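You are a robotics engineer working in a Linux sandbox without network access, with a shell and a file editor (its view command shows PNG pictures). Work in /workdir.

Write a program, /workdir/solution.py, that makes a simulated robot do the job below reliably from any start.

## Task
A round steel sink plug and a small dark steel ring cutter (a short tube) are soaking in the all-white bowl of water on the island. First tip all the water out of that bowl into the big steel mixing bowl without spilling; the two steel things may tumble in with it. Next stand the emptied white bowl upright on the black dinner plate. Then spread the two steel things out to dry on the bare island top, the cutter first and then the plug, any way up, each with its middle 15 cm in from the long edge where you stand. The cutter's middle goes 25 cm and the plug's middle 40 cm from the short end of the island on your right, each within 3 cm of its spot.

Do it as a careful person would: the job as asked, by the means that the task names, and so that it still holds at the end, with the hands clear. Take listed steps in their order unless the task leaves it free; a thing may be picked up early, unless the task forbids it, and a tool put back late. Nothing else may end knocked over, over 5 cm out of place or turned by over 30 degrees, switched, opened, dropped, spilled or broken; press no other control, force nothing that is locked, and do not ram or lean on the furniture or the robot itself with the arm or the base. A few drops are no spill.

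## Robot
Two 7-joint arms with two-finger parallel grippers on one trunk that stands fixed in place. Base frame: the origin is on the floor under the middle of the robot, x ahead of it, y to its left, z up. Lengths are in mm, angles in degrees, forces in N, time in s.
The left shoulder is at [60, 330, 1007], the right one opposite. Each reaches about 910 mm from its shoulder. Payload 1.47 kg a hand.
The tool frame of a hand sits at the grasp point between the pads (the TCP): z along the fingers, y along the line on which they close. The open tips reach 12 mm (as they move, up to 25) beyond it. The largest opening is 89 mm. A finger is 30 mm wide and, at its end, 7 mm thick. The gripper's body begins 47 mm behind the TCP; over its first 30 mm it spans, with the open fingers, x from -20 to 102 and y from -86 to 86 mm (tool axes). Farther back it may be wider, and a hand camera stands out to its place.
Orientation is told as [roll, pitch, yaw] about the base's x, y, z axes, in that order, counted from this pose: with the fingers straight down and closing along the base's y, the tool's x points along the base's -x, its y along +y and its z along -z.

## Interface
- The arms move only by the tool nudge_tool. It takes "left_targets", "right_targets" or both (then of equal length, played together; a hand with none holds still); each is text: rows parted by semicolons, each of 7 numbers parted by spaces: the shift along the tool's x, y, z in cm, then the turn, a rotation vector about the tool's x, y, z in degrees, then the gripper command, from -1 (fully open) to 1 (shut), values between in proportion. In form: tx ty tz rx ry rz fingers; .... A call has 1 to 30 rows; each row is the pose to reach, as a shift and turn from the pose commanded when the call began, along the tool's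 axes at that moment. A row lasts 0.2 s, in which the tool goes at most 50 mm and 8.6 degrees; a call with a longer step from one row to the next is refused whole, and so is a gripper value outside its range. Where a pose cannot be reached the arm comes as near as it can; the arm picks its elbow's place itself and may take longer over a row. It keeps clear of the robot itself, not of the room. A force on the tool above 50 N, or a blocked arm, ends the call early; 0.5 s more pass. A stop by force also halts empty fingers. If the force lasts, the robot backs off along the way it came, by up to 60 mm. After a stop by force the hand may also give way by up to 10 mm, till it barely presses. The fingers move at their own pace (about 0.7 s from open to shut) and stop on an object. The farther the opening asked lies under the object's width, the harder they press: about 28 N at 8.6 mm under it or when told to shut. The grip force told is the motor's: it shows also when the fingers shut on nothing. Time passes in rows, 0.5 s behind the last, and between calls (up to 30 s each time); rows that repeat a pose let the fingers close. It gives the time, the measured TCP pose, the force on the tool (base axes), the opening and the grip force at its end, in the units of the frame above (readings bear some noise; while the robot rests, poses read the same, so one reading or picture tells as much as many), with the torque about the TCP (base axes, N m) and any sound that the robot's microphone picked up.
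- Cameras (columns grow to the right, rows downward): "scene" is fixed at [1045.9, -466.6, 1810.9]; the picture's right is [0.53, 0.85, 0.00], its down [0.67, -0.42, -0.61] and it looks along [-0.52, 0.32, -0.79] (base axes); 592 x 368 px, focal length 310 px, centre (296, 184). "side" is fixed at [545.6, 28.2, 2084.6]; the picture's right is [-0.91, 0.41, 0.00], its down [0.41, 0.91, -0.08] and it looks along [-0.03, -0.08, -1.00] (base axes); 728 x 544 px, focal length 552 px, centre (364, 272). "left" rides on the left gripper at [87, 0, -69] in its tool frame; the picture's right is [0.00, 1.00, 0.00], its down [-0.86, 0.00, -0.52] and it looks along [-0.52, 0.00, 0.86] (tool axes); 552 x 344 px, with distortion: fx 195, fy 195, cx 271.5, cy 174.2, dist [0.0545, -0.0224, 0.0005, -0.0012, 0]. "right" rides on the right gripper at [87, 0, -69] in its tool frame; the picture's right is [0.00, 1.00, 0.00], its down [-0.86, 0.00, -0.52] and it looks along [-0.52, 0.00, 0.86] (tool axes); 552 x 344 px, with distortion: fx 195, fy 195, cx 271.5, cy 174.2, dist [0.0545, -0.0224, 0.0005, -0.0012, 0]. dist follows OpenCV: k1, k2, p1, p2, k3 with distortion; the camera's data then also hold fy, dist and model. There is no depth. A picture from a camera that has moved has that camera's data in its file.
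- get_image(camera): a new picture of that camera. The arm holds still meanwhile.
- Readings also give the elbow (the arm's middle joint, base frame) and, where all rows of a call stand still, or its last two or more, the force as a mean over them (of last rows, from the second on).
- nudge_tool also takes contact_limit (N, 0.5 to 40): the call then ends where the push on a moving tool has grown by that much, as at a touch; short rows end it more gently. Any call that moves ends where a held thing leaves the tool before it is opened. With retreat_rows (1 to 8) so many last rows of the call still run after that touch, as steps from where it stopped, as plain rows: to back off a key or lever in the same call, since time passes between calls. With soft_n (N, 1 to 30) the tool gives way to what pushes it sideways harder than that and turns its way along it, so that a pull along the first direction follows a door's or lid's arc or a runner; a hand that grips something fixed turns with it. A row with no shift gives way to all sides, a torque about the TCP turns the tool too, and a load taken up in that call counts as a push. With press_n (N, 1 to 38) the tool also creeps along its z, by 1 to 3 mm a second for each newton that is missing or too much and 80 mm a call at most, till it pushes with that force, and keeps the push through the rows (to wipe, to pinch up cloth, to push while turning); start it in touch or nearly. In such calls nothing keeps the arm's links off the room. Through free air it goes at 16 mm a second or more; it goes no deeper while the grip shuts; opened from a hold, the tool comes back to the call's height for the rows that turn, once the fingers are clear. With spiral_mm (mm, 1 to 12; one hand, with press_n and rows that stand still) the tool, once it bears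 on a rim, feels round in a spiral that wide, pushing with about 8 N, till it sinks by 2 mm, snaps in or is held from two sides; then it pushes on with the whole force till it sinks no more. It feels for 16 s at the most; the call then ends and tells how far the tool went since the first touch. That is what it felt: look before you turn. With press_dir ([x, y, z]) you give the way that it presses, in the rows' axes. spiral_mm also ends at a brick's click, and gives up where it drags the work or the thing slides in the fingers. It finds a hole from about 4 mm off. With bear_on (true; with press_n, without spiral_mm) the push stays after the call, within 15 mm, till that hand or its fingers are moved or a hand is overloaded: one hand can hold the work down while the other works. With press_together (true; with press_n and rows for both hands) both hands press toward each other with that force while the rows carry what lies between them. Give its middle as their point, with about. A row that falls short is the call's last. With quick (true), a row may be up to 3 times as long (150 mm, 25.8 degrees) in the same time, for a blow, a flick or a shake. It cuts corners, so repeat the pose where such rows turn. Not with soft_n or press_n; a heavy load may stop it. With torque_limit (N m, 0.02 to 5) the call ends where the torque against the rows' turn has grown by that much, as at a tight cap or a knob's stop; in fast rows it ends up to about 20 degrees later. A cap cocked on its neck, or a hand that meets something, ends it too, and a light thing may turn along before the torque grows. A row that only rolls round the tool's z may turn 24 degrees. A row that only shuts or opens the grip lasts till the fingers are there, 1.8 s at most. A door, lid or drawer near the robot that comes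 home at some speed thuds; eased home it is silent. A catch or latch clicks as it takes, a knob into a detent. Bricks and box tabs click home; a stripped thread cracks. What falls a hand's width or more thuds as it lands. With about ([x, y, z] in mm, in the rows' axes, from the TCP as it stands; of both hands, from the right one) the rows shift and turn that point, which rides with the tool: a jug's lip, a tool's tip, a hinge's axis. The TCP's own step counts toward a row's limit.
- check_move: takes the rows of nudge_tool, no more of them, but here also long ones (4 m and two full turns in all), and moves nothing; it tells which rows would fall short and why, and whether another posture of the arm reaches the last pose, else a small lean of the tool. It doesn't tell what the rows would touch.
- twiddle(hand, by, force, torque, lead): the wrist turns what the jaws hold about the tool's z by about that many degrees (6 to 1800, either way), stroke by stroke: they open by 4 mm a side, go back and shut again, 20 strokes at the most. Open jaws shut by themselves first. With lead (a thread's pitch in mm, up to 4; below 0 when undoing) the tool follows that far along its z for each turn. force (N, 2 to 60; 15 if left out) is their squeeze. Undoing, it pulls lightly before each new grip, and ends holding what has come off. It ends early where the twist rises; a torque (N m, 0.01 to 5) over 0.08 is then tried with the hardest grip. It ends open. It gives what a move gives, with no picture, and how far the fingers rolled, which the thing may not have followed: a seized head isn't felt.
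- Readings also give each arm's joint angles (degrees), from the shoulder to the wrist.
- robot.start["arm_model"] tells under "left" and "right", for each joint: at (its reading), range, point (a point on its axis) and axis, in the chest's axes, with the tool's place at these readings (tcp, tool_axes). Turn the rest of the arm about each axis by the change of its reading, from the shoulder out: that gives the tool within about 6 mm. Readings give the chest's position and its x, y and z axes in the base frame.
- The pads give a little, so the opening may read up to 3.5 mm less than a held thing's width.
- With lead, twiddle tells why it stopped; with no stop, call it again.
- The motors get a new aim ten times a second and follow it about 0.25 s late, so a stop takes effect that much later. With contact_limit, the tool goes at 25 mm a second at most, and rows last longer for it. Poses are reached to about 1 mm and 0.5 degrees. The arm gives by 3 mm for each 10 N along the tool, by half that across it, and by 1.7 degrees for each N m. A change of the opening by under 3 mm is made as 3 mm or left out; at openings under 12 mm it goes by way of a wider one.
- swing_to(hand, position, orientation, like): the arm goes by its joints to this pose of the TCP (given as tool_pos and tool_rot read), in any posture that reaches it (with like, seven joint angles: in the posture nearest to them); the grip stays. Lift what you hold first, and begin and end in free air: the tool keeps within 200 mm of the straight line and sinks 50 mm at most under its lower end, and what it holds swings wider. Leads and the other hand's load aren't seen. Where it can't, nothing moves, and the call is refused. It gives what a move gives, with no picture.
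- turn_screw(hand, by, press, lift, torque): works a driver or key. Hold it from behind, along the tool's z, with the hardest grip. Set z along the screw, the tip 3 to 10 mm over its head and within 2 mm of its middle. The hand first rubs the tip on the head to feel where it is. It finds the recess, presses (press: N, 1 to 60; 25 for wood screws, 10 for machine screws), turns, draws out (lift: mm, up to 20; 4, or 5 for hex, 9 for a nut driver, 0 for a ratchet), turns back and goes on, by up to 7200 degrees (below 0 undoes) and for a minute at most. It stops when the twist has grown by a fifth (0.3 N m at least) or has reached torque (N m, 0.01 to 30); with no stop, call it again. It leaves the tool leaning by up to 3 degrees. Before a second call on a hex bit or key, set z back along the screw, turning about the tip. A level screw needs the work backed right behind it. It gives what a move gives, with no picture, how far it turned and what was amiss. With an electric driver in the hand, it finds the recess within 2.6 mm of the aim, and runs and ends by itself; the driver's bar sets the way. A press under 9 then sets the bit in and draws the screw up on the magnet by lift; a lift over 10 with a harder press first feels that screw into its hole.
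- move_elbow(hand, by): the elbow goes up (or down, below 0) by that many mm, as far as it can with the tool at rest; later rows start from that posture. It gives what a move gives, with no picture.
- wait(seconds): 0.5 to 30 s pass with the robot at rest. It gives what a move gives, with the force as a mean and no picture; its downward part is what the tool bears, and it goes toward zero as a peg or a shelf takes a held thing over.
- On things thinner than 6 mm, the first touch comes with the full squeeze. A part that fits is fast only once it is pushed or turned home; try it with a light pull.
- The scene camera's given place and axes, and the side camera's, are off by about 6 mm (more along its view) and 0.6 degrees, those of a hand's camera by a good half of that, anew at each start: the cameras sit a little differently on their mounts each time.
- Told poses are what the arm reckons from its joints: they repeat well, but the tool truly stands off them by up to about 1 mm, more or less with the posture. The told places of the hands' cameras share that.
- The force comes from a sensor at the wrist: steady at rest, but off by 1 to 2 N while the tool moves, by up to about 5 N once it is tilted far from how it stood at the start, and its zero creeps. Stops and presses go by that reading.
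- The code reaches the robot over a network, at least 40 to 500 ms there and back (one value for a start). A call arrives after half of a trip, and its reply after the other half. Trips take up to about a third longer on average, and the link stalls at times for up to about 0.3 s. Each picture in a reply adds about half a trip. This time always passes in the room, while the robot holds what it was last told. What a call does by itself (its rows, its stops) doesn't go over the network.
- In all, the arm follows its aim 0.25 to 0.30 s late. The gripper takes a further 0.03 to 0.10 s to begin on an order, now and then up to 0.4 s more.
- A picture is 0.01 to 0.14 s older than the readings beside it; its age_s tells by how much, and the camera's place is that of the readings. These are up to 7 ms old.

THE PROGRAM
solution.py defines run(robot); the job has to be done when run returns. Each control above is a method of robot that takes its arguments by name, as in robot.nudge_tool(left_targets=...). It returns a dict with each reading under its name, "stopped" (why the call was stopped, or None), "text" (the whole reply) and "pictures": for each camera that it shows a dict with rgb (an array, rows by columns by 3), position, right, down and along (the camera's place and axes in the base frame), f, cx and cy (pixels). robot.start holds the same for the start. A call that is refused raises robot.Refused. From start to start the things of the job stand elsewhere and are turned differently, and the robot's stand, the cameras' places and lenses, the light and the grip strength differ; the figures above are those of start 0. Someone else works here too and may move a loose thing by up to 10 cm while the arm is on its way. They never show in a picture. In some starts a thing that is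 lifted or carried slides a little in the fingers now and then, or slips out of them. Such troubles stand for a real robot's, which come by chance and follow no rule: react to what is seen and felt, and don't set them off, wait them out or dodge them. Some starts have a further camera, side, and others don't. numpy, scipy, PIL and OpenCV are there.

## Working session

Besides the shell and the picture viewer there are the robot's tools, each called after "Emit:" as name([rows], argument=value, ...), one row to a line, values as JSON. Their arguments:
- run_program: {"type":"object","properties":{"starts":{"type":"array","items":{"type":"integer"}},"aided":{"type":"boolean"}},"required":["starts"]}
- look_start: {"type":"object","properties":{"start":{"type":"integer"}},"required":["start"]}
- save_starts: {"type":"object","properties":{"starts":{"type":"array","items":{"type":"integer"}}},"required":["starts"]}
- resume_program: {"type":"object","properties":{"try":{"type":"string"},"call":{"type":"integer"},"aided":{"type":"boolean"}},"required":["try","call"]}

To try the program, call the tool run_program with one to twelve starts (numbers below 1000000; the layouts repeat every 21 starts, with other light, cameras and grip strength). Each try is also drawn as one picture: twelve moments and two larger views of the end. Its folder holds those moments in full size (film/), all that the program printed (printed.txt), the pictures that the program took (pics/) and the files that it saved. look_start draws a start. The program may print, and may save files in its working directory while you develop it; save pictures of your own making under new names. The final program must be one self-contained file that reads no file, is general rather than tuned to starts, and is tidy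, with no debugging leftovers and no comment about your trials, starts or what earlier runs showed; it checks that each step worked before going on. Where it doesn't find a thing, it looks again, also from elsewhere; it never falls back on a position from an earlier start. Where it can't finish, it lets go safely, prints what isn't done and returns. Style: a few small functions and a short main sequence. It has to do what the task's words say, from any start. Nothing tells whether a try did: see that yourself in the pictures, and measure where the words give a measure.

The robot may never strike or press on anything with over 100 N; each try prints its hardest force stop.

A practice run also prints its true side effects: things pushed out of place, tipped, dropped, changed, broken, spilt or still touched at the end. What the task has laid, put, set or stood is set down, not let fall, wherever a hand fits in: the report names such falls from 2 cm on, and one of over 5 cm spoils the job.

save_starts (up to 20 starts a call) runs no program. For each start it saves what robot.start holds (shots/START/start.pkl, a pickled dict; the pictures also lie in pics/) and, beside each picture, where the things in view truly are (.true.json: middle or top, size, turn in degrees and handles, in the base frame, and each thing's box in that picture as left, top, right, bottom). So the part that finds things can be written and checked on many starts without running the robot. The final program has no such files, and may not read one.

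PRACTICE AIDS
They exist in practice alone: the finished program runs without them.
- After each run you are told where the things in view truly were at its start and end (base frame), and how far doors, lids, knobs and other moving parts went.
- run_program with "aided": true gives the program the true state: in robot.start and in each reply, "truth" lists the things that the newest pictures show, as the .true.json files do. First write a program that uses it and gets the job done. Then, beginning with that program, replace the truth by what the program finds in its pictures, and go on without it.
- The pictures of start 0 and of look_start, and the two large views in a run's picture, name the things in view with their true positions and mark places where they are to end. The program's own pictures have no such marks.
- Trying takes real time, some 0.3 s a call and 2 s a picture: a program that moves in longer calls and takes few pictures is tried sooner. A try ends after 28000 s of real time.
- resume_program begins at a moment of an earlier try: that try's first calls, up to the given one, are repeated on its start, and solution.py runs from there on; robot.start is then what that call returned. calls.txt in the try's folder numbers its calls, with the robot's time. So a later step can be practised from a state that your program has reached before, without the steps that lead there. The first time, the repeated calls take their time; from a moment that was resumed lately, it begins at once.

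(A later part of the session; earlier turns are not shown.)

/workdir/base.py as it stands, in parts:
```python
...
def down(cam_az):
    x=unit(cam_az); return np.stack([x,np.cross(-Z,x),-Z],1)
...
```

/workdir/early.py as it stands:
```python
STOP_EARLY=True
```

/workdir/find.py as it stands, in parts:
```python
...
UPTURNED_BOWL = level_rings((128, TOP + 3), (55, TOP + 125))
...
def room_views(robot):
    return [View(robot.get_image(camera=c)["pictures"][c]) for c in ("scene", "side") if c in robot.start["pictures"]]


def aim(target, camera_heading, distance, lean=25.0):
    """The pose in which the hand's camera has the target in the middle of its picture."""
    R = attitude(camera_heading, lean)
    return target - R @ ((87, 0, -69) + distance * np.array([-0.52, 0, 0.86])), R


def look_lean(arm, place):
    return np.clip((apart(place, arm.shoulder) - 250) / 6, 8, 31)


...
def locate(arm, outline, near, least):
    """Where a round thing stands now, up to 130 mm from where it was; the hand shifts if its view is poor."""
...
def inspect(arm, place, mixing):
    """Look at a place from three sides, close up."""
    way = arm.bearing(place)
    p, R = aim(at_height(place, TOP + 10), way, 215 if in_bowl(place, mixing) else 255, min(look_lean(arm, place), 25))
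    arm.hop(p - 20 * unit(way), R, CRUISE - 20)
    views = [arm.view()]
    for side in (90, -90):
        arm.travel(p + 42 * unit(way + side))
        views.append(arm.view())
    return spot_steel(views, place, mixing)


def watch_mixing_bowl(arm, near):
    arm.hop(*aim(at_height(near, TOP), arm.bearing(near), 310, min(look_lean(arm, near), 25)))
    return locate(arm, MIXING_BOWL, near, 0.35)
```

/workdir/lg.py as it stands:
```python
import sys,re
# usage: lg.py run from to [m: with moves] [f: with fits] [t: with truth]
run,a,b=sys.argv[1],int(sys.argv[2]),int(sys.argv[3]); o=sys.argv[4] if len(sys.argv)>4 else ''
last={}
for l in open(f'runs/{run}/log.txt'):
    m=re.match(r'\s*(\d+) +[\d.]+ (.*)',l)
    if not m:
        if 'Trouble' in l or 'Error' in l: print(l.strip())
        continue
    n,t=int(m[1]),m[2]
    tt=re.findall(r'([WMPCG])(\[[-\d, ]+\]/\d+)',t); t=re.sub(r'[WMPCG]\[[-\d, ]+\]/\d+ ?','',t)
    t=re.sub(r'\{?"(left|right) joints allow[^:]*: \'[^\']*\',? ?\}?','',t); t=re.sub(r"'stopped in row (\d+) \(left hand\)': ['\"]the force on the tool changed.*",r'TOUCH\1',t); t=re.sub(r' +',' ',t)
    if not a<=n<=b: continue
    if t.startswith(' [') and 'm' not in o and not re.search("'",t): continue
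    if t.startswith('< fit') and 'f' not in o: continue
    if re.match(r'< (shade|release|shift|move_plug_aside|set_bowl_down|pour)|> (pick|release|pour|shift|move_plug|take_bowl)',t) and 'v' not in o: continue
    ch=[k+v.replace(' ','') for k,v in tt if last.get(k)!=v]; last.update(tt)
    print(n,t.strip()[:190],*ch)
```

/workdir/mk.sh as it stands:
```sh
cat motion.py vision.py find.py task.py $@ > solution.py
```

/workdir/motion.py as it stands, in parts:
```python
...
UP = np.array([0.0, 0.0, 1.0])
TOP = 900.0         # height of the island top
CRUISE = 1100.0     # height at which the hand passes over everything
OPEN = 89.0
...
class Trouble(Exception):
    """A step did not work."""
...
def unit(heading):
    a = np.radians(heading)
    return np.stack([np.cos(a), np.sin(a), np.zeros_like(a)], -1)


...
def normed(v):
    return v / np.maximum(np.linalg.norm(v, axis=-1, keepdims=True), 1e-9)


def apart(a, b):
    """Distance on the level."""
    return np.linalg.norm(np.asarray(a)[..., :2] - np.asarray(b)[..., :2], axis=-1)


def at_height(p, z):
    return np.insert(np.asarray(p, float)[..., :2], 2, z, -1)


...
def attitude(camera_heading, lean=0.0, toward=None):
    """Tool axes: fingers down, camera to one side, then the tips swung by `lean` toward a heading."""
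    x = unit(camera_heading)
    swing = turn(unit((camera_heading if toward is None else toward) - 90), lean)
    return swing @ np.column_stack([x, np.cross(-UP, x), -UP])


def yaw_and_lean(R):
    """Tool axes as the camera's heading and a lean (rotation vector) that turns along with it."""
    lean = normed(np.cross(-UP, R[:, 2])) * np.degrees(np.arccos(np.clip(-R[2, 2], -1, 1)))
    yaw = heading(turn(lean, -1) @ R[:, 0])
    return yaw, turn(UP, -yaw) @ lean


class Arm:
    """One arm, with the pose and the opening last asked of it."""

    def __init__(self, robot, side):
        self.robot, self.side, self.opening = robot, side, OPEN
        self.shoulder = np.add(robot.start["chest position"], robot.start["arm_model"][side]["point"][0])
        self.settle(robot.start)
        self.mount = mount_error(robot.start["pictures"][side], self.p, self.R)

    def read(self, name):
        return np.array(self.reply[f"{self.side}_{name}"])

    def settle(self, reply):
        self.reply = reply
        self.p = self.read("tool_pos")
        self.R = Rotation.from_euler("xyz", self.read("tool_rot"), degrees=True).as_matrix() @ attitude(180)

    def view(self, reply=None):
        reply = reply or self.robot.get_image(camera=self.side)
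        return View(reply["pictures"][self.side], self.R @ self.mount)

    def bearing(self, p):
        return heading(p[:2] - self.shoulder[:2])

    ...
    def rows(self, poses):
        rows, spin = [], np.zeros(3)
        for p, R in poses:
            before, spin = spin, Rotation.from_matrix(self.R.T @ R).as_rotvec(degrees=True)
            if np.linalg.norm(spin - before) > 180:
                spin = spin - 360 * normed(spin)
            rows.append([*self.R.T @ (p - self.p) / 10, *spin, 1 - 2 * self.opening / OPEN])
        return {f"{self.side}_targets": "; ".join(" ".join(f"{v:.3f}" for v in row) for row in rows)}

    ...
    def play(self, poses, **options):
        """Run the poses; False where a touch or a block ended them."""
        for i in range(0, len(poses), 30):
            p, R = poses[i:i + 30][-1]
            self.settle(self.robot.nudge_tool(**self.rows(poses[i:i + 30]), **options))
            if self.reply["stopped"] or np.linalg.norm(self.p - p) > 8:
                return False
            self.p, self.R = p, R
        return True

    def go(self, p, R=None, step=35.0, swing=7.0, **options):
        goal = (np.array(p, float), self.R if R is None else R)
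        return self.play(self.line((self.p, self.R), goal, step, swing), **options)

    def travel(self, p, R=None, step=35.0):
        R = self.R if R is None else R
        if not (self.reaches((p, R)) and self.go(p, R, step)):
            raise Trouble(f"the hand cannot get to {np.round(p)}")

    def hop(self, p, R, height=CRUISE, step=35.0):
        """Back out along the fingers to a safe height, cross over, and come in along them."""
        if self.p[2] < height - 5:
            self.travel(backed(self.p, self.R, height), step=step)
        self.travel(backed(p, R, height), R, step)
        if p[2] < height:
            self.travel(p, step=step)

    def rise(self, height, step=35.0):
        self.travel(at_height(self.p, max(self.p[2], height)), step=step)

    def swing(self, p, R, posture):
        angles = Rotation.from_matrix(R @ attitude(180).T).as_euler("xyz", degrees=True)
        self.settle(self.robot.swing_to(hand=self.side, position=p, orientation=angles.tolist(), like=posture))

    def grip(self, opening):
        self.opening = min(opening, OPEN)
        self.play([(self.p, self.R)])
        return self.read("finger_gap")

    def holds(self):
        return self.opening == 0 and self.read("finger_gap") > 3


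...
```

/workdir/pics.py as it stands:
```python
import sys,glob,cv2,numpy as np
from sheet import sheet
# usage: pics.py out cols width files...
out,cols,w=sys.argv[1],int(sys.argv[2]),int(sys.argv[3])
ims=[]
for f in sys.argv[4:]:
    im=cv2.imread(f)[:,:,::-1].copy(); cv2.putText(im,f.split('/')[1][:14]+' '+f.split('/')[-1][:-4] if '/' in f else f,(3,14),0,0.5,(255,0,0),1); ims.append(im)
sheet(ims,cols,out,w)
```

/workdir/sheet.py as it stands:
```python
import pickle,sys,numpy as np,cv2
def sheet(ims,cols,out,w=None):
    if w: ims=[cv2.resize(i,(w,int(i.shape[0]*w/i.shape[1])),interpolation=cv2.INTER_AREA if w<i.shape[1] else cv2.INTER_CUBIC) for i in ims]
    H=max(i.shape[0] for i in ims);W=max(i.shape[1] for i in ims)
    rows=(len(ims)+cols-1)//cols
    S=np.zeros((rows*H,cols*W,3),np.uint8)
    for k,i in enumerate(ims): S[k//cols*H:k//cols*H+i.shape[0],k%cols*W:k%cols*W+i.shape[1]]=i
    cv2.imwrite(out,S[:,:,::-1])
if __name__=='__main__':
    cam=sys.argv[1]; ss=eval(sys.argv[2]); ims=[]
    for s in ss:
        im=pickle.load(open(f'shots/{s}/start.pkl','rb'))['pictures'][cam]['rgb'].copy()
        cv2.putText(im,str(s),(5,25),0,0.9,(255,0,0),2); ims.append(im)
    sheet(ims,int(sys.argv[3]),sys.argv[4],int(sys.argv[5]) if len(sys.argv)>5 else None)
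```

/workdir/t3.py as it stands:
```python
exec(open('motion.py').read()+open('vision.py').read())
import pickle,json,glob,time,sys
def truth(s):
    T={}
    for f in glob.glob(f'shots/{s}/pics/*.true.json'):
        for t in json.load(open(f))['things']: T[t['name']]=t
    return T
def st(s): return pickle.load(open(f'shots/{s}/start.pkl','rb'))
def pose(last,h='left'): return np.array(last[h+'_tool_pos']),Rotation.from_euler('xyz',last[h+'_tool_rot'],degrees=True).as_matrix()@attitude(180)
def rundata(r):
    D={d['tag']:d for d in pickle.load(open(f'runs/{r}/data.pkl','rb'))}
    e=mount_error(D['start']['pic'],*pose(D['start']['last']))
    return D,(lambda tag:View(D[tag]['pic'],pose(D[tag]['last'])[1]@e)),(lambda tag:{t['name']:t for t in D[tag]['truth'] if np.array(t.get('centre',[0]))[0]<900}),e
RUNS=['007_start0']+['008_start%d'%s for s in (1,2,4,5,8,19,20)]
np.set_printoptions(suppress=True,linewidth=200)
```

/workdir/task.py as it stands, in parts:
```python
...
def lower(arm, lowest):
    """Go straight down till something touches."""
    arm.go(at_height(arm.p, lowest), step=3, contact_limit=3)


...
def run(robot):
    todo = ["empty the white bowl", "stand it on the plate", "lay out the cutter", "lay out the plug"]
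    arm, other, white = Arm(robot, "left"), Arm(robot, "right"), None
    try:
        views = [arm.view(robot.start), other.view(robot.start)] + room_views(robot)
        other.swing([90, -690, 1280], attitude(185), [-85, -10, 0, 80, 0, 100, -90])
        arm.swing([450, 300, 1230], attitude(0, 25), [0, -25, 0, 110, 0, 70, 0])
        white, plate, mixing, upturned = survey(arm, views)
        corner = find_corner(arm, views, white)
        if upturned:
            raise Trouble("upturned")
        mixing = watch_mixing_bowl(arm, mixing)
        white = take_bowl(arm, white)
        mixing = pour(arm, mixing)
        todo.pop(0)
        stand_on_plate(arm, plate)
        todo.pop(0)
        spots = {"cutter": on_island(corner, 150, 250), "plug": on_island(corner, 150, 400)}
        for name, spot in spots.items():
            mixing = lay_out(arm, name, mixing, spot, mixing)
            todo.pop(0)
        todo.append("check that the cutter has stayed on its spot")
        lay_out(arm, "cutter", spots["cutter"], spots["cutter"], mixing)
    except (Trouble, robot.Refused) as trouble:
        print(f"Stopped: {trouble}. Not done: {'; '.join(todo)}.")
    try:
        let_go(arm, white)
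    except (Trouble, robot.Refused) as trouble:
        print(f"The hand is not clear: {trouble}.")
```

Emit:
run_program(starts=[7,8,12,9,13,14,15,16], aided=true)

```text
start 7: the program ran to its end; ended at 412 s after 209 calls; force stops 0; side effects: none; picture: runs/014_start7/film.png
truly, at the start (base frame, mm): cereal bowl middle [560.0, 70.0, 934.0], turned -90.0 degrees; steel mixing bowl middle [449.0, 412.0, 962.0], turned 16.0 degrees; dinner plate middle [780.0, 0.0, 912.0], turned -90.0 degrees; dark steel cookie cutter middle [560.0, 48.0, 930.0], turned -90.0 degrees; concrete island top top [764.0, 730.0, 900.0], turned -90.0 degrees; plug middle [560.0, 70.0, 921.0], turned -90.0 degrees
truly, at the end (base frame, mm): cereal bowl middle [792.0, 1.0, 940.0], turned -94.0 degrees; steel mixing bowl middle [449.0, 412.0, 962.0], turned 15.0 degrees; dinner plate middle [780.0, 0.0, 912.0], turned -90.0 degrees; dark steel cookie cutter middle [478.0, -112.0, 910.0], turned -47.0 degrees; concrete island top top [764.0, 730.0, 900.0], turned -90.0 degrees; plug middle [478.0, 37.0, 913.0], turned -71.0 degrees
truly, parts that move: top right island unit pan drawer slides from 0 (shut) to 685 (open) mm: 0 at the start, 0 to 0 on the way, 0 at the end; middle right island unit pan drawer slides from 0 (shut) to 685 (open) mm: 0 at the start, 0 to 0 on the way, 0 at the end

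start 8: the program ran to its end; ended at 364 s after 212 calls; force stops 0; side effects: none; picture: runs/014_start8/film.png
truly, at the start (base frame, mm): cereal bowl middle [610.0, 20.0, 934.0], turned -90.0 degrees; steel mixing bowl middle [535.0, 476.0, 962.0], turned 63.0 degrees; dinner plate middle [830.0, -50.0, 912.0], turned -90.0 degrees; dark steel cookie cutter middle [610.0, -2.0, 930.0], turned -90.0 degrees; concrete island top top [814.0, 680.0, 900.0], turned -90.0 degrees; plug middle [610.0, 20.0, 921.0], turned -90.0 degrees
truly, at the end (base frame, mm): cereal bowl middle [824.0, -45.0, 940.0], turned -93.0 degrees; steel mixing bowl middle [535.0, 477.0, 962.0], turned 63.0 degrees; dinner plate middle [830.0, -50.0, 912.0], turned -90.0 degrees; dark steel cookie cutter middle [528.0, -171.0, 910.0], turned 43.0 degrees; concrete island top top [814.0, 680.0, 900.0], turned -90.0 degrees; plug middle [528.0, -20.0, 913.0], turned -154.0 degrees
truly, parts that move: top right island unit pan drawer slides from 0 (shut) to 685 (open) mm: 0 at the start, 0 to 0 on the way, 0 at the end; middle right island unit pan drawer slides from 0 (shut) to 685 (open) mm: 0 at the start, 0 to 0 on the way, 0 at the end; right middle island unit door turns from 0 (shut) to 108 (open) degrees: 0 at the start, 0 to 0 on the way, 0 at the end

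start 12: the program ran to its end; ended at 229 s after 111 calls; force stops 0; side effects: none; picture: runs/014_start12/film.png
truly, at the start (base frame, mm): cereal bowl middle [410.0, -180.0, 934.0], turned -90.0 degrees; steel mixing bowl middle [342.0, 276.0, 962.0], turned 5.0 degrees; dinner plate middle [630.0, -250.0, 912.0], turned -90.0 degrees; dark steel cookie cutter middle [410.0, -202.0, 930.0], turned -90.0 degrees; concrete island top top [614.0, 480.0, 900.0], turned -90.0 degrees; plug middle [410.0, -180.0, 921.0], turned -90.0 degrees; teaspoon middle [590.0, -10.0, 907.0], turned -10.0 degrees
truly, at the end (base frame, mm): cereal bowl middle [635.0, -254.0, 940.0], turned -77.0 degrees; steel mixing bowl middle [341.0, 276.0, 962.0], turned 5.0 degrees; dinner plate middle [630.0, -250.0, 912.0], turned -90.0 degrees; dark steel cookie cutter middle [327.0, -350.0, 910.0], turned 112.0 degrees; concrete island top top [614.0, 480.0, 900.0], turned -90.0 degrees; plug middle [348.0, 298.0, 917.0], turned 27.0 degrees; top right island unit pan drawer middle [531.0, -225.0, 767.0], slid to 0.0 (shut 0.0, open 685.0)
truly, parts that move: top right island unit pan drawer slides from 0 (shut) to 685 (open) mm: 0 at the start, 0 to 0 on the way, 0 at the end
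Stopped: the hand cannot get to [ 286. -361. 1065.]. Not done: lay out the cutter; lay out the plug.

start 9: the program ran to its end; ended at 317 s after 176 calls; force stops 0; side effects: none; picture: runs/014_start9/film.png
truly, at the start (base frame, mm): cereal bowl middle [560.0, 70.0, 934.0], turned -90.0 degrees; steel mixing bowl middle [514.0, 475.0, 962.0], turned -17.0 degrees; dinner plate middle [780.0, 0.0, 912.0], turned -90.0 degrees; dark steel cookie cutter middle [560.0, 48.0, 930.0], turned -90.0 degrees; concrete island top top [764.0, 730.0, 900.0], turned -90.0 degrees; plug middle [560.0, 70.0, 921.0], turned -90.0 degrees
truly, at the end (base frame, mm): cereal bowl middle [788.0, -4.0, 940.0], turned -89.0 degrees; steel mixing bowl middle [514.0, 476.0, 962.0], turned -17.0 degrees; dinner plate middle [780.0, 0.0, 912.0], turned -90.0 degrees; dark steel cookie cutter middle [477.0, -106.0, 910.0], turned 44.0 degrees; concrete island top top [764.0, 730.0, 900.0], turned -90.0 degrees; plug middle [483.0, 41.0, 913.0], turned 2.0 degrees
truly, parts that move: top right island unit pan drawer slides from 0 (shut) to 685 (open) mm: 0 at the start, 0 to 0 on the way, 0 at the end; middle right island unit pan drawer slides from 0 (shut) to 685 (open) mm: 0 at the start, 0 to 0 on the way, 0 at the end; right middle island unit door turns from 0 (shut) to 108 (open) degrees: 0 at the start, 0 to 0 on the way, 0 at the end

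start 13: the program ran to its end; ended at 382 s after 212 calls; force stops 0; side effects: none; picture: runs/014_start13/film.png
truly, at the start (base frame, mm): cereal bowl middle [560.0, -30.0, 934.0], turned -90.0 degrees; steel mixing bowl middle [482.0, 345.0, 962.0], turned -1.0 degrees; dinner plate middle [780.0, -100.0, 912.0], turned -90.0 degrees; dark steel cookie cutter middle [560.0, -52.0, 930.0], turned -90.0 degrees; concrete island top top [764.0, 630.0, 900.0], turned -90.0 degrees; plug middle [560.0, -30.0, 921.0], turned -90.0 degrees
truly, at the end (base frame, mm): cereal bowl middle [780.0, -97.0, 940.0], turned -84.0 degrees; steel mixing bowl middle [482.0, 346.0, 962.0], turned -1.0 degrees; dinner plate middle [780.0, -100.0, 912.0], turned -90.0 degrees; dark steel cookie cutter middle [481.0, -211.0, 910.0], turned 37.0 degrees; plug middle [479.0, -58.0, 913.0], turned 29.0 degrees
truly, parts that move: top right island unit pan drawer slides from 0 (shut) to 685 (open) mm: 0 at the start, 0 to 0 on the way, 0 at the end; middle right island unit pan drawer slides from 0 (shut) to 685 (open) mm: 0 at the start, 0 to 0 on the way, 0 at the end; right middle island unit door turns from 0 (shut) to 108 (open) degrees: 0 at the start, 0 to 0 on the way, 0 at the end

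start 14: the program ran to its end; ended at 329 s after 208 calls; force stops 0; side effects: none; picture: runs/014_start14/film.png
truly, at the start (base frame, mm): cereal bowl middle [610.0, 20.0, 934.0], turned -90.0 degrees; steel mixing bowl middle [529.0, 355.0, 962.0], turned 78.0 degrees; dinner plate middle [830.0, -50.0, 912.0], turned -90.0 degrees; dark steel cookie cutter middle [610.0, -2.0, 930.0], turned -90.0 degrees; concrete island top top [814.0, 680.0, 900.0], turned -90.0 degrees; plug middle [610.0, 20.0, 921.0], turned -90.0 degrees
truly, at the end (base frame, mm): cereal bowl middle [822.0, -43.0, 940.0], turned -88.0 degrees; steel mixing bowl middle [529.0, 355.0, 962.0], turned 78.0 degrees; dinner plate middle [830.0, -50.0, 912.0], turned -90.0 degrees; dark steel cookie cutter middle [531.0, -162.0, 910.0], turned -135.0 degrees; concrete island top top [814.0, 680.0, 900.0], turned -90.0 degrees; plug middle [531.0, -12.0, 913.0], turned -6.0 degrees
truly, parts that move: top right island unit pan drawer slides from 0 (shut) to 685 (open) mm: 0 at the start, 0 to 0 on the way, 0 at the end; middle right island unit pan drawer slides from 0 (shut) to 685 (open) mm: 0 at the start, 0 to 0 on the way, 0 at the end

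start 15: the program ran to its end; ended at 426 s after 213 calls; force stops 0; side effects: none; picture: runs/014_start15/film.png
truly, at the start (base frame, mm): cereal bowl middle [610.0, 20.0, 934.0], turned -90.0 degrees; steel mixing bowl middle [568.0, 498.0, 962.0], turned 28.0 degrees; dinner plate middle [830.0, -50.0, 912.0], turned -90.0 degrees; dark steel cookie cutter middle [610.0, -2.0, 930.0], turned -90.0 degrees; concrete island top top [814.0, 680.0, 900.0], turned -90.0 degrees; plug middle [610.0, 20.0, 921.0], turned -90.0 degrees
truly, at the end (base frame, mm): cereal bowl middle [832.0, -51.0, 940.0], turned -96.0 degrees; steel mixing bowl middle [568.0, 498.0, 962.0], turned 28.0 degrees; dinner plate middle [830.0, -50.0, 912.0], turned -90.0 degrees; dark steel cookie cutter middle [531.0, -163.0, 910.0], turned 43.0 degrees; concrete island top top [814.0, 680.0, 900.0], turned -90.0 degrees; plug middle [531.0, -11.0, 913.0], turned -52.0 degrees
truly, parts that move: top right island unit pan drawer slides from 0 (shut) to 685 (open) mm: 0 at the start, 0 to 0 on the way, 0 at the end; middle right island unit pan drawer slides from 0 (shut) to 685 (open) mm: 0 at the start, 0 to 0 on the way, 0 at the end; right middle island unit door turns from 0 (shut) to 108 (open) degrees: 0 at the start, 0 to 0 on the way, 0 at the end

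start 16: the program ran to its end; ended at 281 s after 176 calls; force stops 0; side effects: none; picture: runs/014_start16/film.png
truly, at the start (base frame, mm): cereal bowl middle [610.0, 70.0, 934.0], turned -90.0 degrees; steel mixing bowl middle [513.0, 365.0, 962.0], turned 68.0 degrees; dinner plate middle [830.0, 0.0, 912.0], turned -90.0 degrees; dark steel cookie cutter middle [610.0, 48.0, 930.0], turned -90.0 degrees; concrete island top top [814.0, 730.0, 900.0], turned -90.0 degrees; plug middle [610.0, 70.0, 921.0], turned -90.0 degrees
truly, at the end (base frame, mm): cereal bowl middle [825.0, 7.0, 940.0], turned -87.0 degrees; steel mixing bowl middle [512.0, 366.0, 962.0], turned 68.0 degrees; dinner plate middle [830.0, 0.0, 912.0], turned -90.0 degrees; dark steel cookie cutter middle [538.0, -109.0, 910.0], turned 48.0 degrees; plug middle [536.0, 38.0, 913.0], turned 99.0 degrees
truly, parts that move: top right island unit pan drawer slides from 0 (shut) to 685 (open) mm: 0 at the start, 0 to 0 on the way, 0 at the end; middle right island unit pan drawer slides from 0 (shut) to 685 (open) mm: 0 at the start, 0 to 0 on the way, 0 at the end
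```

```bash
cd /workdir; cat > ev.sh <<'E'
# events of a run: anything heard, stops other than touches, failed picks, checks
for d in runs/$1_*; do r=${d#runs/}; echo "== $r"; python3 lg.py $r 0 2000 | grep -E "heard|left the|pick False|check:|None$|Trouble|Error|blocked|TOUCH.*M\[" | grep -v "let_go" | cut -c1-${2:-170}; done
E
sh ev.sh 014; python3 lg.py 014_start12 80 120 m | cut -c1-260; grep -h "check:" runs/014_start12/log.txt | tail -1
```

```text
== 014_start12
109 check: left hand would fall short: row 1 (row 1: the arm would meet the other arm; short by 21.0 mm and 0.0 degrees; no clear posture reaches the last pose from here;
== 014_start13
== 014_start14
== 014_start15
== 014_start16
== 014_start7
== 014_start8
== 014_start9
80 [ 340 232 1030] F [0.3, 0.0, -0.1] gap 88.8 q [15, -44, 4, 145, 2, 71, 7] W[635,-254,940]/0 M[342,276,962]/0 P[630,-250,912]/0 C[411,-205,1088]/1 G[411,-183,1080]/1
81 < spot_steel {plug:[347.19 299.5 908.05 -0.05 -0.01 1. ] cutter:[295.25 280.66 914.4 -0.11 -0.99 0. ]}
81 < covered False
82 < plan_grasp ([299. 280.3 937.6] R(y-6 l12) 30)
84 [ 340 232 1072] F [0.1, 0.2, -0.4] gap 88.8 q [15, -43, 4, 138, 1, 77, 7]
86 [ 297 279 1071] F [-0.1, 0.0, -0.5] gap 45.2 q [12, -59, 1, 146, -1, 80, 7]
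87 [297 278 975] F [0.0, 0.2, -0.4] gap 45.2 q [13, -62, 0, 163, -1, 67, 8]
88 [296 279 940] F [1.6, -0.3, 0.5] gap 45.2 q [13, -62, 0, 169, -1, 61, 8] M[342,276,963]/0
89 [296 279 939] F [1.7, -0.1, -0.2] gap 30.0 q [13, -62, 0, 169, -1, 61, 8]
90 [296 279 975] F [0.1, -0.2, -0.3] gap 30.0 q [13, -62, 1, 164, -1, 67, 8] M[341,276,962]/0
90 < pick True
91 [ 296 279 1087] F [0.1, -0.5, -0.7] gap 30.0 q [13, -58, 1, 143, -1, 82, 7]
92 [ 336 24 1086] F [-0.1, -0.2, -0.3] gap 30.0 q [43, -32, 0, 136, 14, 52, -32] C[338,18,1062]/90
93 [336 25 969] F [0.5, 0.0, -0.7] gap 30.0 q [46, -27, -1, 152, 20, 31, -38] C[338,19,944]/90
94 [ 329 -357 969] F [0.0, -0.2, -0.4] gap 30.0 q [62, 35, 8, 78, -8, 39, 5]
95 [ 330 -357 934] F [-0.2, 0.2, 0.9] gap 30.0 q [62, 37, 8, 81, -8, 35, 5] TOUCH20
96 [ 330 -357 934] F [-0.2, 0.3, 0.2] gap 41.6 q [62, 37, 8, 81, -8, 35, 5]
98 [ 330 -358 974] F [0.2, -0.1, -0.2] gap 41.6 q [62, 35, 9, 78, -8, 40, 5]
100 [ 309 -305 1080] F [-0.1, 0.5, -0.1] gap 88.8 q [60, 20, 11, 83, -6, 50, 4]
102 [ 316 -320 1080] F [0.0, 0.4, -0.3] gap 88.8 q [61, 26, 11, 73, -6, 56, 3]
104 [ 318 -326 1066] F [0.1, 0.2, -0.5] gap 88.8 q [61, 28, 11, 73, -6, 55, 3]
107 [ 365 -329 1066] F [-0.4, -0.1, 0.1] gap 88.8 q [58, 33, 11, 64, -5, 58, -2]
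109 check: left hand would fall short: row 1 (row 1: the arm would meet the other arm; short by 21.0 mm and 0.0 degrees; no clear posture reaches the last pose from here; it does with the tool t
109 > let_go (. [ 410.9 -179.3])
111 [ 365 -329 1150] F [0.1, 0.4, -0.2] gap 88.8 q [61, 44, 10, 32, -6, 79, -2]
111 < let_go None
111 END
109 224.7    check: left hand would fall short: row 1 (row 1: the arm would meet the other arm; short by 21.0 mm and 0.0 degrees; no clear posture reaches the last pose from here; it does with the tool turned by [-14.0, 
```

```bash
cd /workdir && python3 - <<'E'
s=open('find.py').read()
s=s.replace("        arm.travel(p + 42 * unit(way + side))","        arm.go(p + 42 * unit(way + side), R)")
open('find.py','w').write(s)
E
cat > t23.py <<'E'
exec(open('t3.py').read()); import kin
d=st(11); K=kin.Kin(d,'right')
for q in ([-85,-10,0,80,0,100,-90],[-100,20,0,80,0,60,-90],[-100,15,0,90,0,75,-90],[-105,20,0,95,0,75,-90],[-100,20,0,70,0,90,-90]):
    p,R,P,A=K.fk(np.array(q,float)); print(q,p.round(),np.round(yaw_and_lean(R)[0]),yaw_and_lean(R)[1].round(),P[3].round(),P[5].round())
print(K.rng, d['arm_model']['left']['at'])
print({k:(v.get('centre'),v.get('size')) for k,v in truth(11).items()})
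E
python3 t23.py; ls shots/11/pics; python3 pics.py v/c1.png 2 700 shots/11/pics/*scene.png shots/11/pics/*left.png shots/32/pics/*scene.png shots/32/pics/*side.png
```

```text
[-85, -10, 0, 80, 0, 100, -90] [  96. -742. 1265.] 5.0 [-10.   0.   0.] [  60. -331. 1305.] [  86. -625. 1495.]
[-100, 20, 0, 80, 0, 60, -90] [ -54. -976. 1075.] -10.0 [-20.   0.   0.] [  34. -477. 1264.] [ -27. -822. 1281.]
[-100, 15, 0, 90, 0, 75, -90] [ -36. -875. 1016.] -10.0 [0. 0. 0.] [  38. -454. 1276.] [ -23. -800. 1263.]
[-105, 20, 0, 95, 0, 75, -90] [ -76. -837.  934.] -15.0 [10.  0.  0.] [  21. -474. 1264.] [ -68. -806. 1190.]
[-100, 20, 0, 70, 0, 90, -90] [ -39. -889. 1095.] -10.0 [0. 0. 0.] [  34. -477. 1264.] [ -25. -814. 1342.]
[[-175.  175.]
 [-116.  118.]
 [-175.  175.]
 [  -3.  181.]
 [-175.  175.]
 [ -95.  178.]
 [-175.  175.]] [36.71, -13.47, 4.69, 77.68, 1.23, 115.75, -138.19]
{'cereal bowl': ([560.0, -30.0, 934.0], [150.0, 148.0, 68.0]), 'steel mixing bowl': ([536.0, 533.0, 963.0], [260.0, 256.0, 125.0]), 'dinner plate': ([780.0, -100.0, 912.0], [270.0, 266.0, 25.0]), 'dark steel cookie cutter': ([560.0, -52.0, 930.0], [20.0, 20.0, 30.0]), 'concrete island top': (None, [2140.0, 828.0]), 'plug': ([560.0, -30.0, 921.0], [68.0, 68.0, 27.0])}
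000_left.json
000_left.png
000_left.true.json
000_right.json
000_right.png
000_right.true.json
000_scene.json
000_scene.png
000_scene.true.json
000_side.json
000_side.png
000_side.true.json
```

View /workdir/v/c1.png

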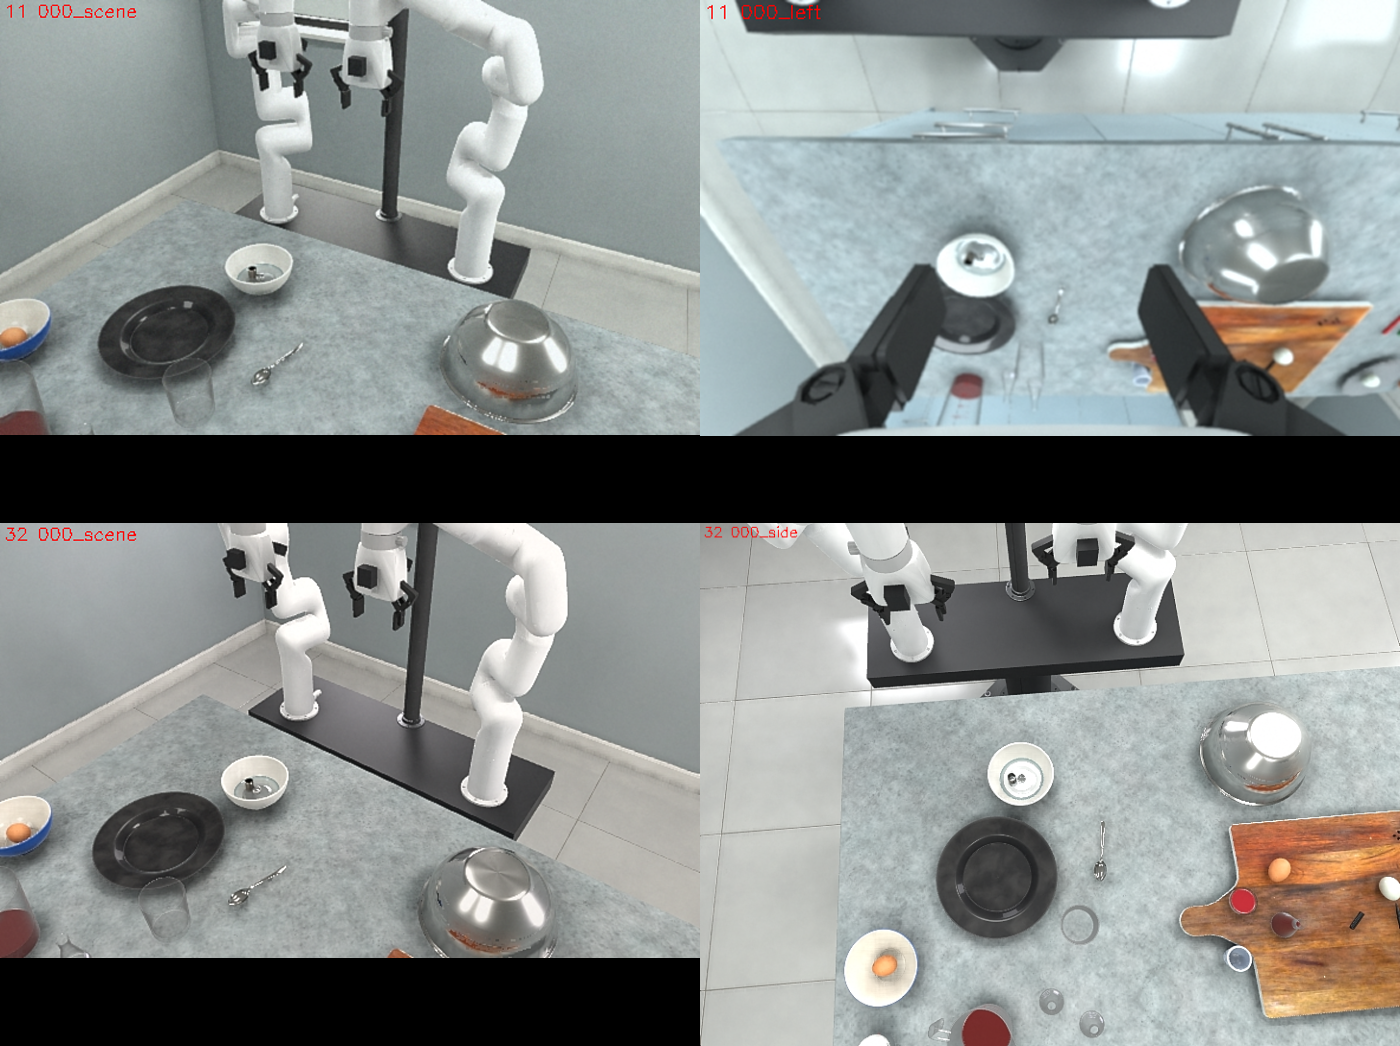

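```bash
cd /workdir && python3 - <<'E'
s=open('motion.py').read()
s=s.replace('''        for p, R in poses:
            before, spin''','''        for p, R, opening in ((*pose, self.opening)[:3] for pose in poses):
            before, spin''').replace("1 - 2 * self.opening / OPEN])","1 - 2 * opening / OPEN])").replace('''        """Run the poses; False where a touch or a block ended them."""''','''        """Run the poses, each with an opening of its own or none; False where a touch or a block ended them."""''').replace("p, R = poses[i:i + 30][-1]","p, R = poses[i:i + 30][-1][:2]")
open('motion.py','w').write(s)
E
cat > flip.py <<'E'


# ---------------------------------------------------------------- a mixing bowl that stands upside down

def drag(arm, place, goal):
    """Slide the upturned bowl by pressing on its base; gives the place where it is seen in the end."""
    for _ in range(5):
        arm.opening = 60
        arm.hop(*aim(at_height(place, TOP + 60), arm.bearing(place), 330, min(look_lean(arm, place), 25)))
        place = locate(arm, UPTURNED_BOWL, place, 0.3)
        if apart(place, goal) < 12:
            return place
        arm.travel(at_height(place, TOP + 165), attitude(arm.bearing(place)))
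        lower(arm, TOP + 138)
        arm.go(at_height(goal, arm.p[2]), step=8, press_n=10)
        arm.travel(arm.p + 40 * UP)
        place = goal
    raise Trouble("the upturned mixing bowl does not slide")


def rim_pose(rim, way, tilt):
    """Pose and opening of the hand at the rim of the mixing bowl, tipped toward `way` from upside down."""
    R, opening = attitude(way + 90, min(95 + 0.35 * tilt, 169 - tilt), way), max(OPEN - 1.4 * tilt, 12) * (tilt < 56)
    return rim + R @ (0, max(opening / 2 - 3.5, 0), 18), R, opening


def right_mixing_bowl(arm, home, corner):
    """Slide the bowl to overhang the edge, hook and pinch its rim, turn it over and stand it where it was."""
    way, inward = corner[2], (home - corner[:2]) @ unit(corner[2])[:2]
    place = drag(arm, home, (at_height(home, TOP) + (72 - inward) * unit(way) + 150 * unit(way + 90))[:2])
    far = at_height(place, TOP + 3) + 126 * unit(way)
    arc = [rim_pose(far + 252 * (np.sin(np.radians(t)) * UP - np.cos(np.radians(t)) * unit(way)), way, t)
           for t in np.linspace(0, 55, 30)]
    p, R, arm.opening = arc[0]
    arm.travel(at_height(p - 60 * unit(way), CRUISE + 30), R)
    arm.travel(p - 60 * unit(way) - 12 * UP, step=20)
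    arm.view(); room_views(arm.robot)
    arm.go(p - 12 * UP, step=6, contact_limit=4)
    arm.travel(p, step=4)
    arm.play(arc)
    arm.view(); room_views(arm.robot)
    arm.grip(0)
    if not arm.holds():
        raise Trouble("missed")
    start, end = at_height(arm.p, TOP + 285), at_height(home, TOP + 285) + 125 * unit(way - 90)
    arm.rise(start[2], 10)
    arm.play([rim_pose(start + (end - start) * s, way - 90 * s, 56 + 124 * s) for s in (1 - np.cos(np.linspace(0, np.pi, 60))) / 2])
    arm.view(); room_views(arm.robot)
    arm.travel(at_height(arm.p, TOP + 140), step=15)
    lower(arm, TOP + 90)
    arm.grip(18)
    arm.grip(30)
    arm.travel(arm.p - 90 * arm.R[:, 2], step=15)
E
python3 - <<'E'
s=open('/workdir/task.py').read()
s=s.replace('''            raise Trouble("upturned")
''','''            right_mixing_bowl(arm, mixing, corner)
        if STOP_EARLY:
            watch_mixing_bowl(arm, mixing)
            return
''').replace("other.swing([90, -690, 1280], attitude(185), [-85, -10, 0, 80, 0, 100, -90])","other.swing([-30, -840, 1180], attitude(-10), [-100, 12, 0, 70, 0, 85, -90])")
open('/workdir/task.py','w').write(s)
E
echo 'cat motion.py vision.py find.py flip.py task.py $@ > solution.py' > mk.sh; sh mk.sh dev.py early.py
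```

```text
(no output)
```

Emit:
run_program(starts=[11], aided=true)

```text
start 11: the program ran to its end; ended at 62 s after 25 calls; force stops 0; side effects: mixing bowl was pushed out of place; picture: runs/015_start11/film.png
truly, at the start (base frame, mm): cereal bowl middle [560.0, -30.0, 934.0], turned -90.0 degrees; steel mixing bowl middle [536.0, 533.0, 963.0], turned 117.0 degrees; dinner plate middle [780.0, -100.0, 912.0], turned -90.0 degrees; dark steel cookie cutter middle [560.0, -52.0, 930.0], turned -90.0 degrees; concrete island top top [764.0, 630.0, 900.0], turned -90.0 degrees; plug middle [560.0, -30.0, 921.0], turned -90.0 degrees
truly, at the end (base frame, mm): cereal bowl middle [560.0, -30.0, 934.0], turned -90.0 degrees; steel mixing bowl middle [417.0, 671.0, 963.0], turned 109.0 degrees; dinner plate middle [780.0, -100.0, 912.0], turned -90.0 degrees; dark steel cookie cutter middle [560.0, -52.0, 930.0], turned -90.0 degrees; concrete island top top [764.0, 630.0, 900.0], turned -90.0 degrees; plug middle [560.0, -30.0, 921.0], turned -90.0 degrees
Stopped: the hand cannot get to [ 404.  680. 1086.]. Not done: empty the white bowl; stand it on the plate; lay out the cutter; lay out the plug.
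```

```bash
cd /workdir && python3 lg.py 015_start11 9 120 mf | cut -c1-260; grep -h "check:" runs/015_start11/log.txt | tail -1
```

```text
9 [ 569 -33 1208] F [0.3, -0.1, 0.2] gap 88.8 q [27, 16, -8, 71, 45, 79, -74] W[560,-30,934]/0 M[536,533,963]/180 P[780,-100,912]/0 C[560,-52,930]/0 G[560,-30,921]/0
10 < fit ([ 331. -461.3 0. ] 0.21)
10 < spot_corner [ 331. -461.3 0. ]
10 < fit ([ 334. -461.2 0.1] 0.25)
10 < find_corner [ 334. -461.2 0.1]
10 > right_mixing_bowl (. [539.5 530.3] [ 334. -461.2 0.1])
12 [ 527 524 1191] F [0.0, -0.1, 0.3] gap 60.0 q [-4, -13, -16, 102, -5, 65, 3]
13 [ 527 525 1191] F [-0.1, -0.1, 0.4] gap 60.0 q [-4, -13, -16, 102, -5, 65, 4]
16 < fit ([536.3 532.3] 0.63)
16 < fit ([533.2 532.1] 0.39)
16 < locate [533.2 532.1]
18 [ 533 533 1066] F [-0.1, 0.1, 0.3] gap 60.0 q [-6, 8, -19, 92, 2, 81, -2]
19 [ 534 533 1046] F [-0.3, 0.0, 0.7] gap 60.0 q [-6, 8, -19, 95, 2, 78, -2] TOUCH12 M[536,533,962]/180
20 [ 424 657 1046] F [0.8, -1.3, 9.3] gap 60.8 q [-15, 2, -27, 102, 1, 76, -20] M[434,651,962]/180
21 [ 407 677 1045] F [3.3, -3.9, 10.3] gap 61.2 q [-17, 2, -29, 102, 1, 76, -23] M[417,670,962]/180
23 [ 403 679 1079] F [0.3, -0.2, 0.4] gap 60.0 q [-17, 2, -29, 96, 1, 81, -23] 'stopped in row 2 (left hand)': 'the held thing left the tool; the commanded pose is now the measured o'} M[417,671,963]/180
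23 > let_go (. [558.4 -30.3])
25 [ 403 679 1150] F [-0.1, 0.0, 0.0] gap 60.0 q [-18, 5, -29, 81, 2, 94, -24]
25 < let_go None
25 END
```

```bash
cd /workdir && python3 - <<'E'
s=open('flip.py').read()
s=s.replace("arm.opening = 60","arm.opening = 0").replace("TOP + 165), attitude","TOP + 170), attitude").replace("lower(arm, TOP + 138)","lower(arm, TOP + 140)").replace("step=8, press_n=10","step=12, press_n=12").replace("(72 - inward)","(66 - inward)").replace("goal) < 12","goal) < 15")
open('flip.py','w').write(s)
E
sh mk.sh dev.py early.py
```

```text
(no output)
```

Emit:
run_program(starts=[11], aided=true)

```text
start 11: the program ran to its end; ended at 72 s after 37 calls; force stops 0; side effects: mixing bowl was pushed out of place; picture: runs/016_start11/film.png
truly, at the start (base frame, mm): cereal bowl middle [560.0, -30.0, 934.0], turned -90.0 degrees; steel mixing bowl middle [536.0, 533.0, 963.0], turned 117.0 degrees; dinner plate middle [780.0, -100.0, 912.0], turned -90.0 degrees; dark steel cookie cutter middle [560.0, -52.0, 930.0], turned -90.0 degrees; concrete island top top [764.0, 630.0, 900.0], turned -90.0 degrees; plug middle [560.0, -30.0, 921.0], turned -90.0 degrees
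truly, at the end (base frame, mm): cereal bowl middle [560.0, -30.0, 934.0], turned -90.0 degrees; steel mixing bowl middle [398.0, 677.0, 963.0], turned 77.0 degrees; dinner plate middle [780.0, -100.0, 912.0], turned -90.0 degrees; dark steel cookie cutter middle [560.0, -52.0, 930.0], turned -90.0 degrees; concrete island top top [764.0, 630.0, 900.0], turned -90.0 degrees; plug middle [560.0, -30.0, 921.0], turned -90.0 degrees
Stopped: the hand cannot get to [ 397.  680. 1089.]. Not done: empty the white bowl; stand it on the plate; lay out the cutter; lay out the plug.
```

```bash
cd /workdir && python3 lg.py 016_start11 17 120 mf | cut -c1-260; grep -h "check:" runs/016_start11/log.txt | tail -1
```

```text
18 [ 533 531 1071] F [0.0, 0.1, 0.5] gap 0.0 q [-5, 8, -19, 91, 2, 82, -2] W[560,-30,934]/0 M[536,533,963]/180 P[780,-100,912]/0 C[560,-52,930]/0 G[560,-30,921]/0
19 [ 533 531 1049] F [0.2, 0.0, 0.5] gap 0.0 q [-5, 7, -19, 95, 2, 78, -2] TOUCH14 M[536,533,962]/180
20 [ 401 678 1049] F [1.7, -4.0, 12.0] gap 0.0 q [-17, 2, -29, 102, 1, 76, -24] M[405,665,962]/180
22 [ 398 680 1082] F [0.4, -0.1, 0.6] gap 0.0 q [-17, 2, -29, 96, 1, 82, -24] M[405,665,963]/180
24 [ 398 681 1092] F [0.1, -0.3, 0.0] gap 0.0 q [-18, 2, -29, 94, 1, 84, -24]
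26 [ 388 670 1183] F [0.0, 0.1, 0.3] gap 0.0 q [-19, -20, -21, 109, -10, 65, 7]
29 < fit ([407.4 665.4] 0.63)
29 < fit ([405.6 665. ] 0.39)
29 < locate [405.6 665. ]
31 [ 406 666 1063] F [-0.2, 0.1, 0.4] gap 0.0 q [-19, 0, -26, 101, 0, 79, 0]
32 [ 406 665 1049] F [0.1, 0.2, 0.7] gap 0.0 q [-19, 0, -26, 103, 0, 76, 0] TOUCH10
33 [ 401 677 1049] F [2.6, -5.8, 12.3] gap 0.0 q [-20, 1, -26, 102, 1, 76, -2] M[401,675,962]/180
35 [ 398 680 1080] F [0.2, -0.1, -0.3] gap 0.0 q [-20, 2, -26, 97, 1, 82, -2] M[398,677,963]/180
35 > let_go (. [558.4 -30.3])
37 [ 397 681 1151] F [0.0, -0.1, 0.1] gap 0.0 q [-21, 5, -27, 82, 2, 94, -4]
37 < let_go None
37 END
```

```bash
cd /workdir && python3 - <<'E'
s=open('motion.py').read()
s=s.replace('''            p, R = poses[i:i + 30][-1][:2]
            self.settle(self.robot.nudge_tool(**self.rows(poses[i:i + 30]), **options))
            if self.reply["stopped"] or np.linalg.norm(self.p - p) > 8:
                return False
            self.p, self.R = p, R
''','''            part = poses[i:i + 30]
            self.settle(self.robot.nudge_tool(**self.rows(part), **options))
            if self.reply["stopped"] or np.linalg.norm(self.p - part[-1][0]) > 9:
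                return False
''').replace('"""One arm, with the pose and the opening last asked of it."""','"""One arm, with its pose as last read and the opening last asked of it."""')
open('motion.py','w').write(s)
s=open('flip.py').read()
s=s.replace("arm.travel(arm.p + 40 * UP)","arm.go(arm.p + 40 * UP)").replace("arm.go(at_height(goal, arm.p[2]), step","arm.go(at_height(goal + 10 * normed(goal - place), arm.p[2]), step")
open('flip.py','w').write(s)
E
sh mk.sh dev.py early.py
```

```text
(no output)
```

Emit:
run_program(starts=[11], aided=true)

```text
start 11: the program ran to its end; ended at 126 s after 63 calls; force stops 0; side effects: mixing bowl was pushed out of place; picture: runs/017_start11/film.png
truly, at the start (base frame, mm): cereal bowl middle [560.0, -30.0, 934.0], turned -90.0 degrees; steel mixing bowl middle [536.0, 533.0, 963.0], turned 117.0 degrees; dinner plate middle [780.0, -100.0, 912.0], turned -90.0 degrees; dark steel cookie cutter middle [560.0, -52.0, 930.0], turned -90.0 degrees; concrete island top top [764.0, 630.0, 900.0], turned -90.0 degrees; plug middle [560.0, -30.0, 921.0], turned -90.0 degrees
truly, at the end (base frame, mm): cereal bowl middle [560.0, -30.0, 934.0], turned -90.0 degrees; steel mixing bowl middle [542.0, 532.0, 962.0], turned 19.0 degrees; dinner plate middle [780.0, -100.0, 912.0], turned -90.0 degrees; dark steel cookie cutter middle [560.0, -52.0, 930.0], turned -90.0 degrees; concrete island top top [764.0, 630.0, 900.0], turned -90.0 degrees; plug middle [560.0, -30.0, 921.0], turned -90.0 degrees; brown boiled egg middle [821.0, 516.0, 946.0], turned 112.0 degrees; small glass dish middle [880.0, 424.0, 940.0], turned -90.0 degrees
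```

```bash
cd /workdir && python3 lg.py 017_start11 19 120 mf | cut -c1-260; grep -h "check:" runs/017_start11/log.txt | tail -1
```

```text
19 [ 533 532 1049] F [-0.4, -0.2, 0.9] gap 0.0 q [-6, 7, -19, 95, 2, 78, -1] TOUCH12 W[560,-30,934]/0 M[536,533,962]/180 P[780,-100,912]/0 C[560,-52,930]/0 G[560,-30,921]/0
20 [ 393 685 1049] F [1.5, -3.4, 12.2] gap 0.0 q [-18, 2, -29, 102, 1, 76, -24] M[398,670,962]/180
21 [ 391 687 1081] F [0.3, 0.0, 0.2] gap 0.0 q [-18, 2, -30, 96, 1, 82, -24] M[398,670,963]/180
23 [ 391 686 1100] F [0.2, 0.1, -0.2] gap 0.0 q [-18, 2, -30, 93, 1, 85, -24]
25 [ 388 670 1191] F [0.0, 0.0, 0.1] gap 0.0 q [-20, -20, -21, 108, -10, 66, 7]
28 < fit ([400.4 670.1] 0.64)
28 < fit ([395.8 669.6] 0.41)
28 < locate [395.8 669.6]
30 [ 227 670 1132] F [-0.1, 0.1, 0.2] gap 88.8 q [-20, -60, -66, 146, 49, 54, -18]
31 [ 224 668 1130] F [-0.3, 0.1, 0.0] gap 88.8 q [-21, -61, -67, 147, 50, 54, -20]
33 [224 669 934] F [-0.2, 0.3, 0.1] gap 88.8 q [-4, -63, -103, 148, 40, 51, -45]
37 [284 670 933] F [-0.2, 0.5, 0.3] gap 88.8 q [5, -68, -101, 150, 46, 39, -49]
39 [284 669 946] F [-0.3, 0.2, -0.1] gap 88.8 q [4, -68, -99, 151, 47, 40, -48]
40 [ 392 670 1119] F [-1.0, 1.2, 0.1] gap 14.8 q [25, -87, -77, 144, 77, 22, -62] M[500,673,1041]/123
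44 [ 392 670 1118] F [0.3, 0.5, -1.4] gap 14.0 q [25, -87, -78, 144, 76, 22, -62] M[501,670,1042]/124
46 [ 393 670 1185] F [-0.3, 0.4, -3.4] gap 14.0 q [27, -84, -67, 141, 83, 17, -58] M[501,671,1108]/123
47 [ 473 531 1174] F [0.2, 0.1, -3.4] gap 13.6 q [28, -27, -61, 110, 29, 72, 6] M[466,540,1042]/64
48 [ 540 408 1167] F [0.4, 0.4, -3.2] gap 14.0 q [56, 9, -67, 80, -3, 95, -11] M[541,531,1118]/5
53 [ 539 408 1041] F [-0.1, 0.2, -3.0] gap 14.0 q [59, 1, -64, 105, -11, 74, -2] M[540,531,991]/5
54 [ 539 408 1021] F [-0.1, 0.4, -2.5] gap 14.0 q [58, 1, -63, 108, -10, 71, -2] TOUCH14 M[538,533,965]/4
55 [ 540 408 1021] F [0.2, -0.1, 0.0] gap 17.6 q [58, 2, -63, 108, -10, 71, -2] M[542,532,962]/0
56 [ 540 408 1021] F [0.2, 0.0, -0.1] gap 29.6 q [58, 2, -63, 108, -10, 71, -2]
58 [ 540 391 1110] F [0.0, 0.1, 0.4] gap 29.6 q [58, 2, -61, 93, -9, 86, -3]
58 < right_mixing_bowl None
60 [ 524 524 1110] F [-0.1, 0.1, 0.3] gap 29.6 q [43, -27, -54, 116, -31, 58, 22]
63 < fit ([542.2 531.7] 0.75)
63 < fit ([541.4 531.4] 0.63)
63 < locate [541.4 531.4]
63 END
```

```bash
cd /workdir && echo "STOP_EARLY=False" > early.py; sh mk.sh dev.py early.py
```

```text
(no output)
```

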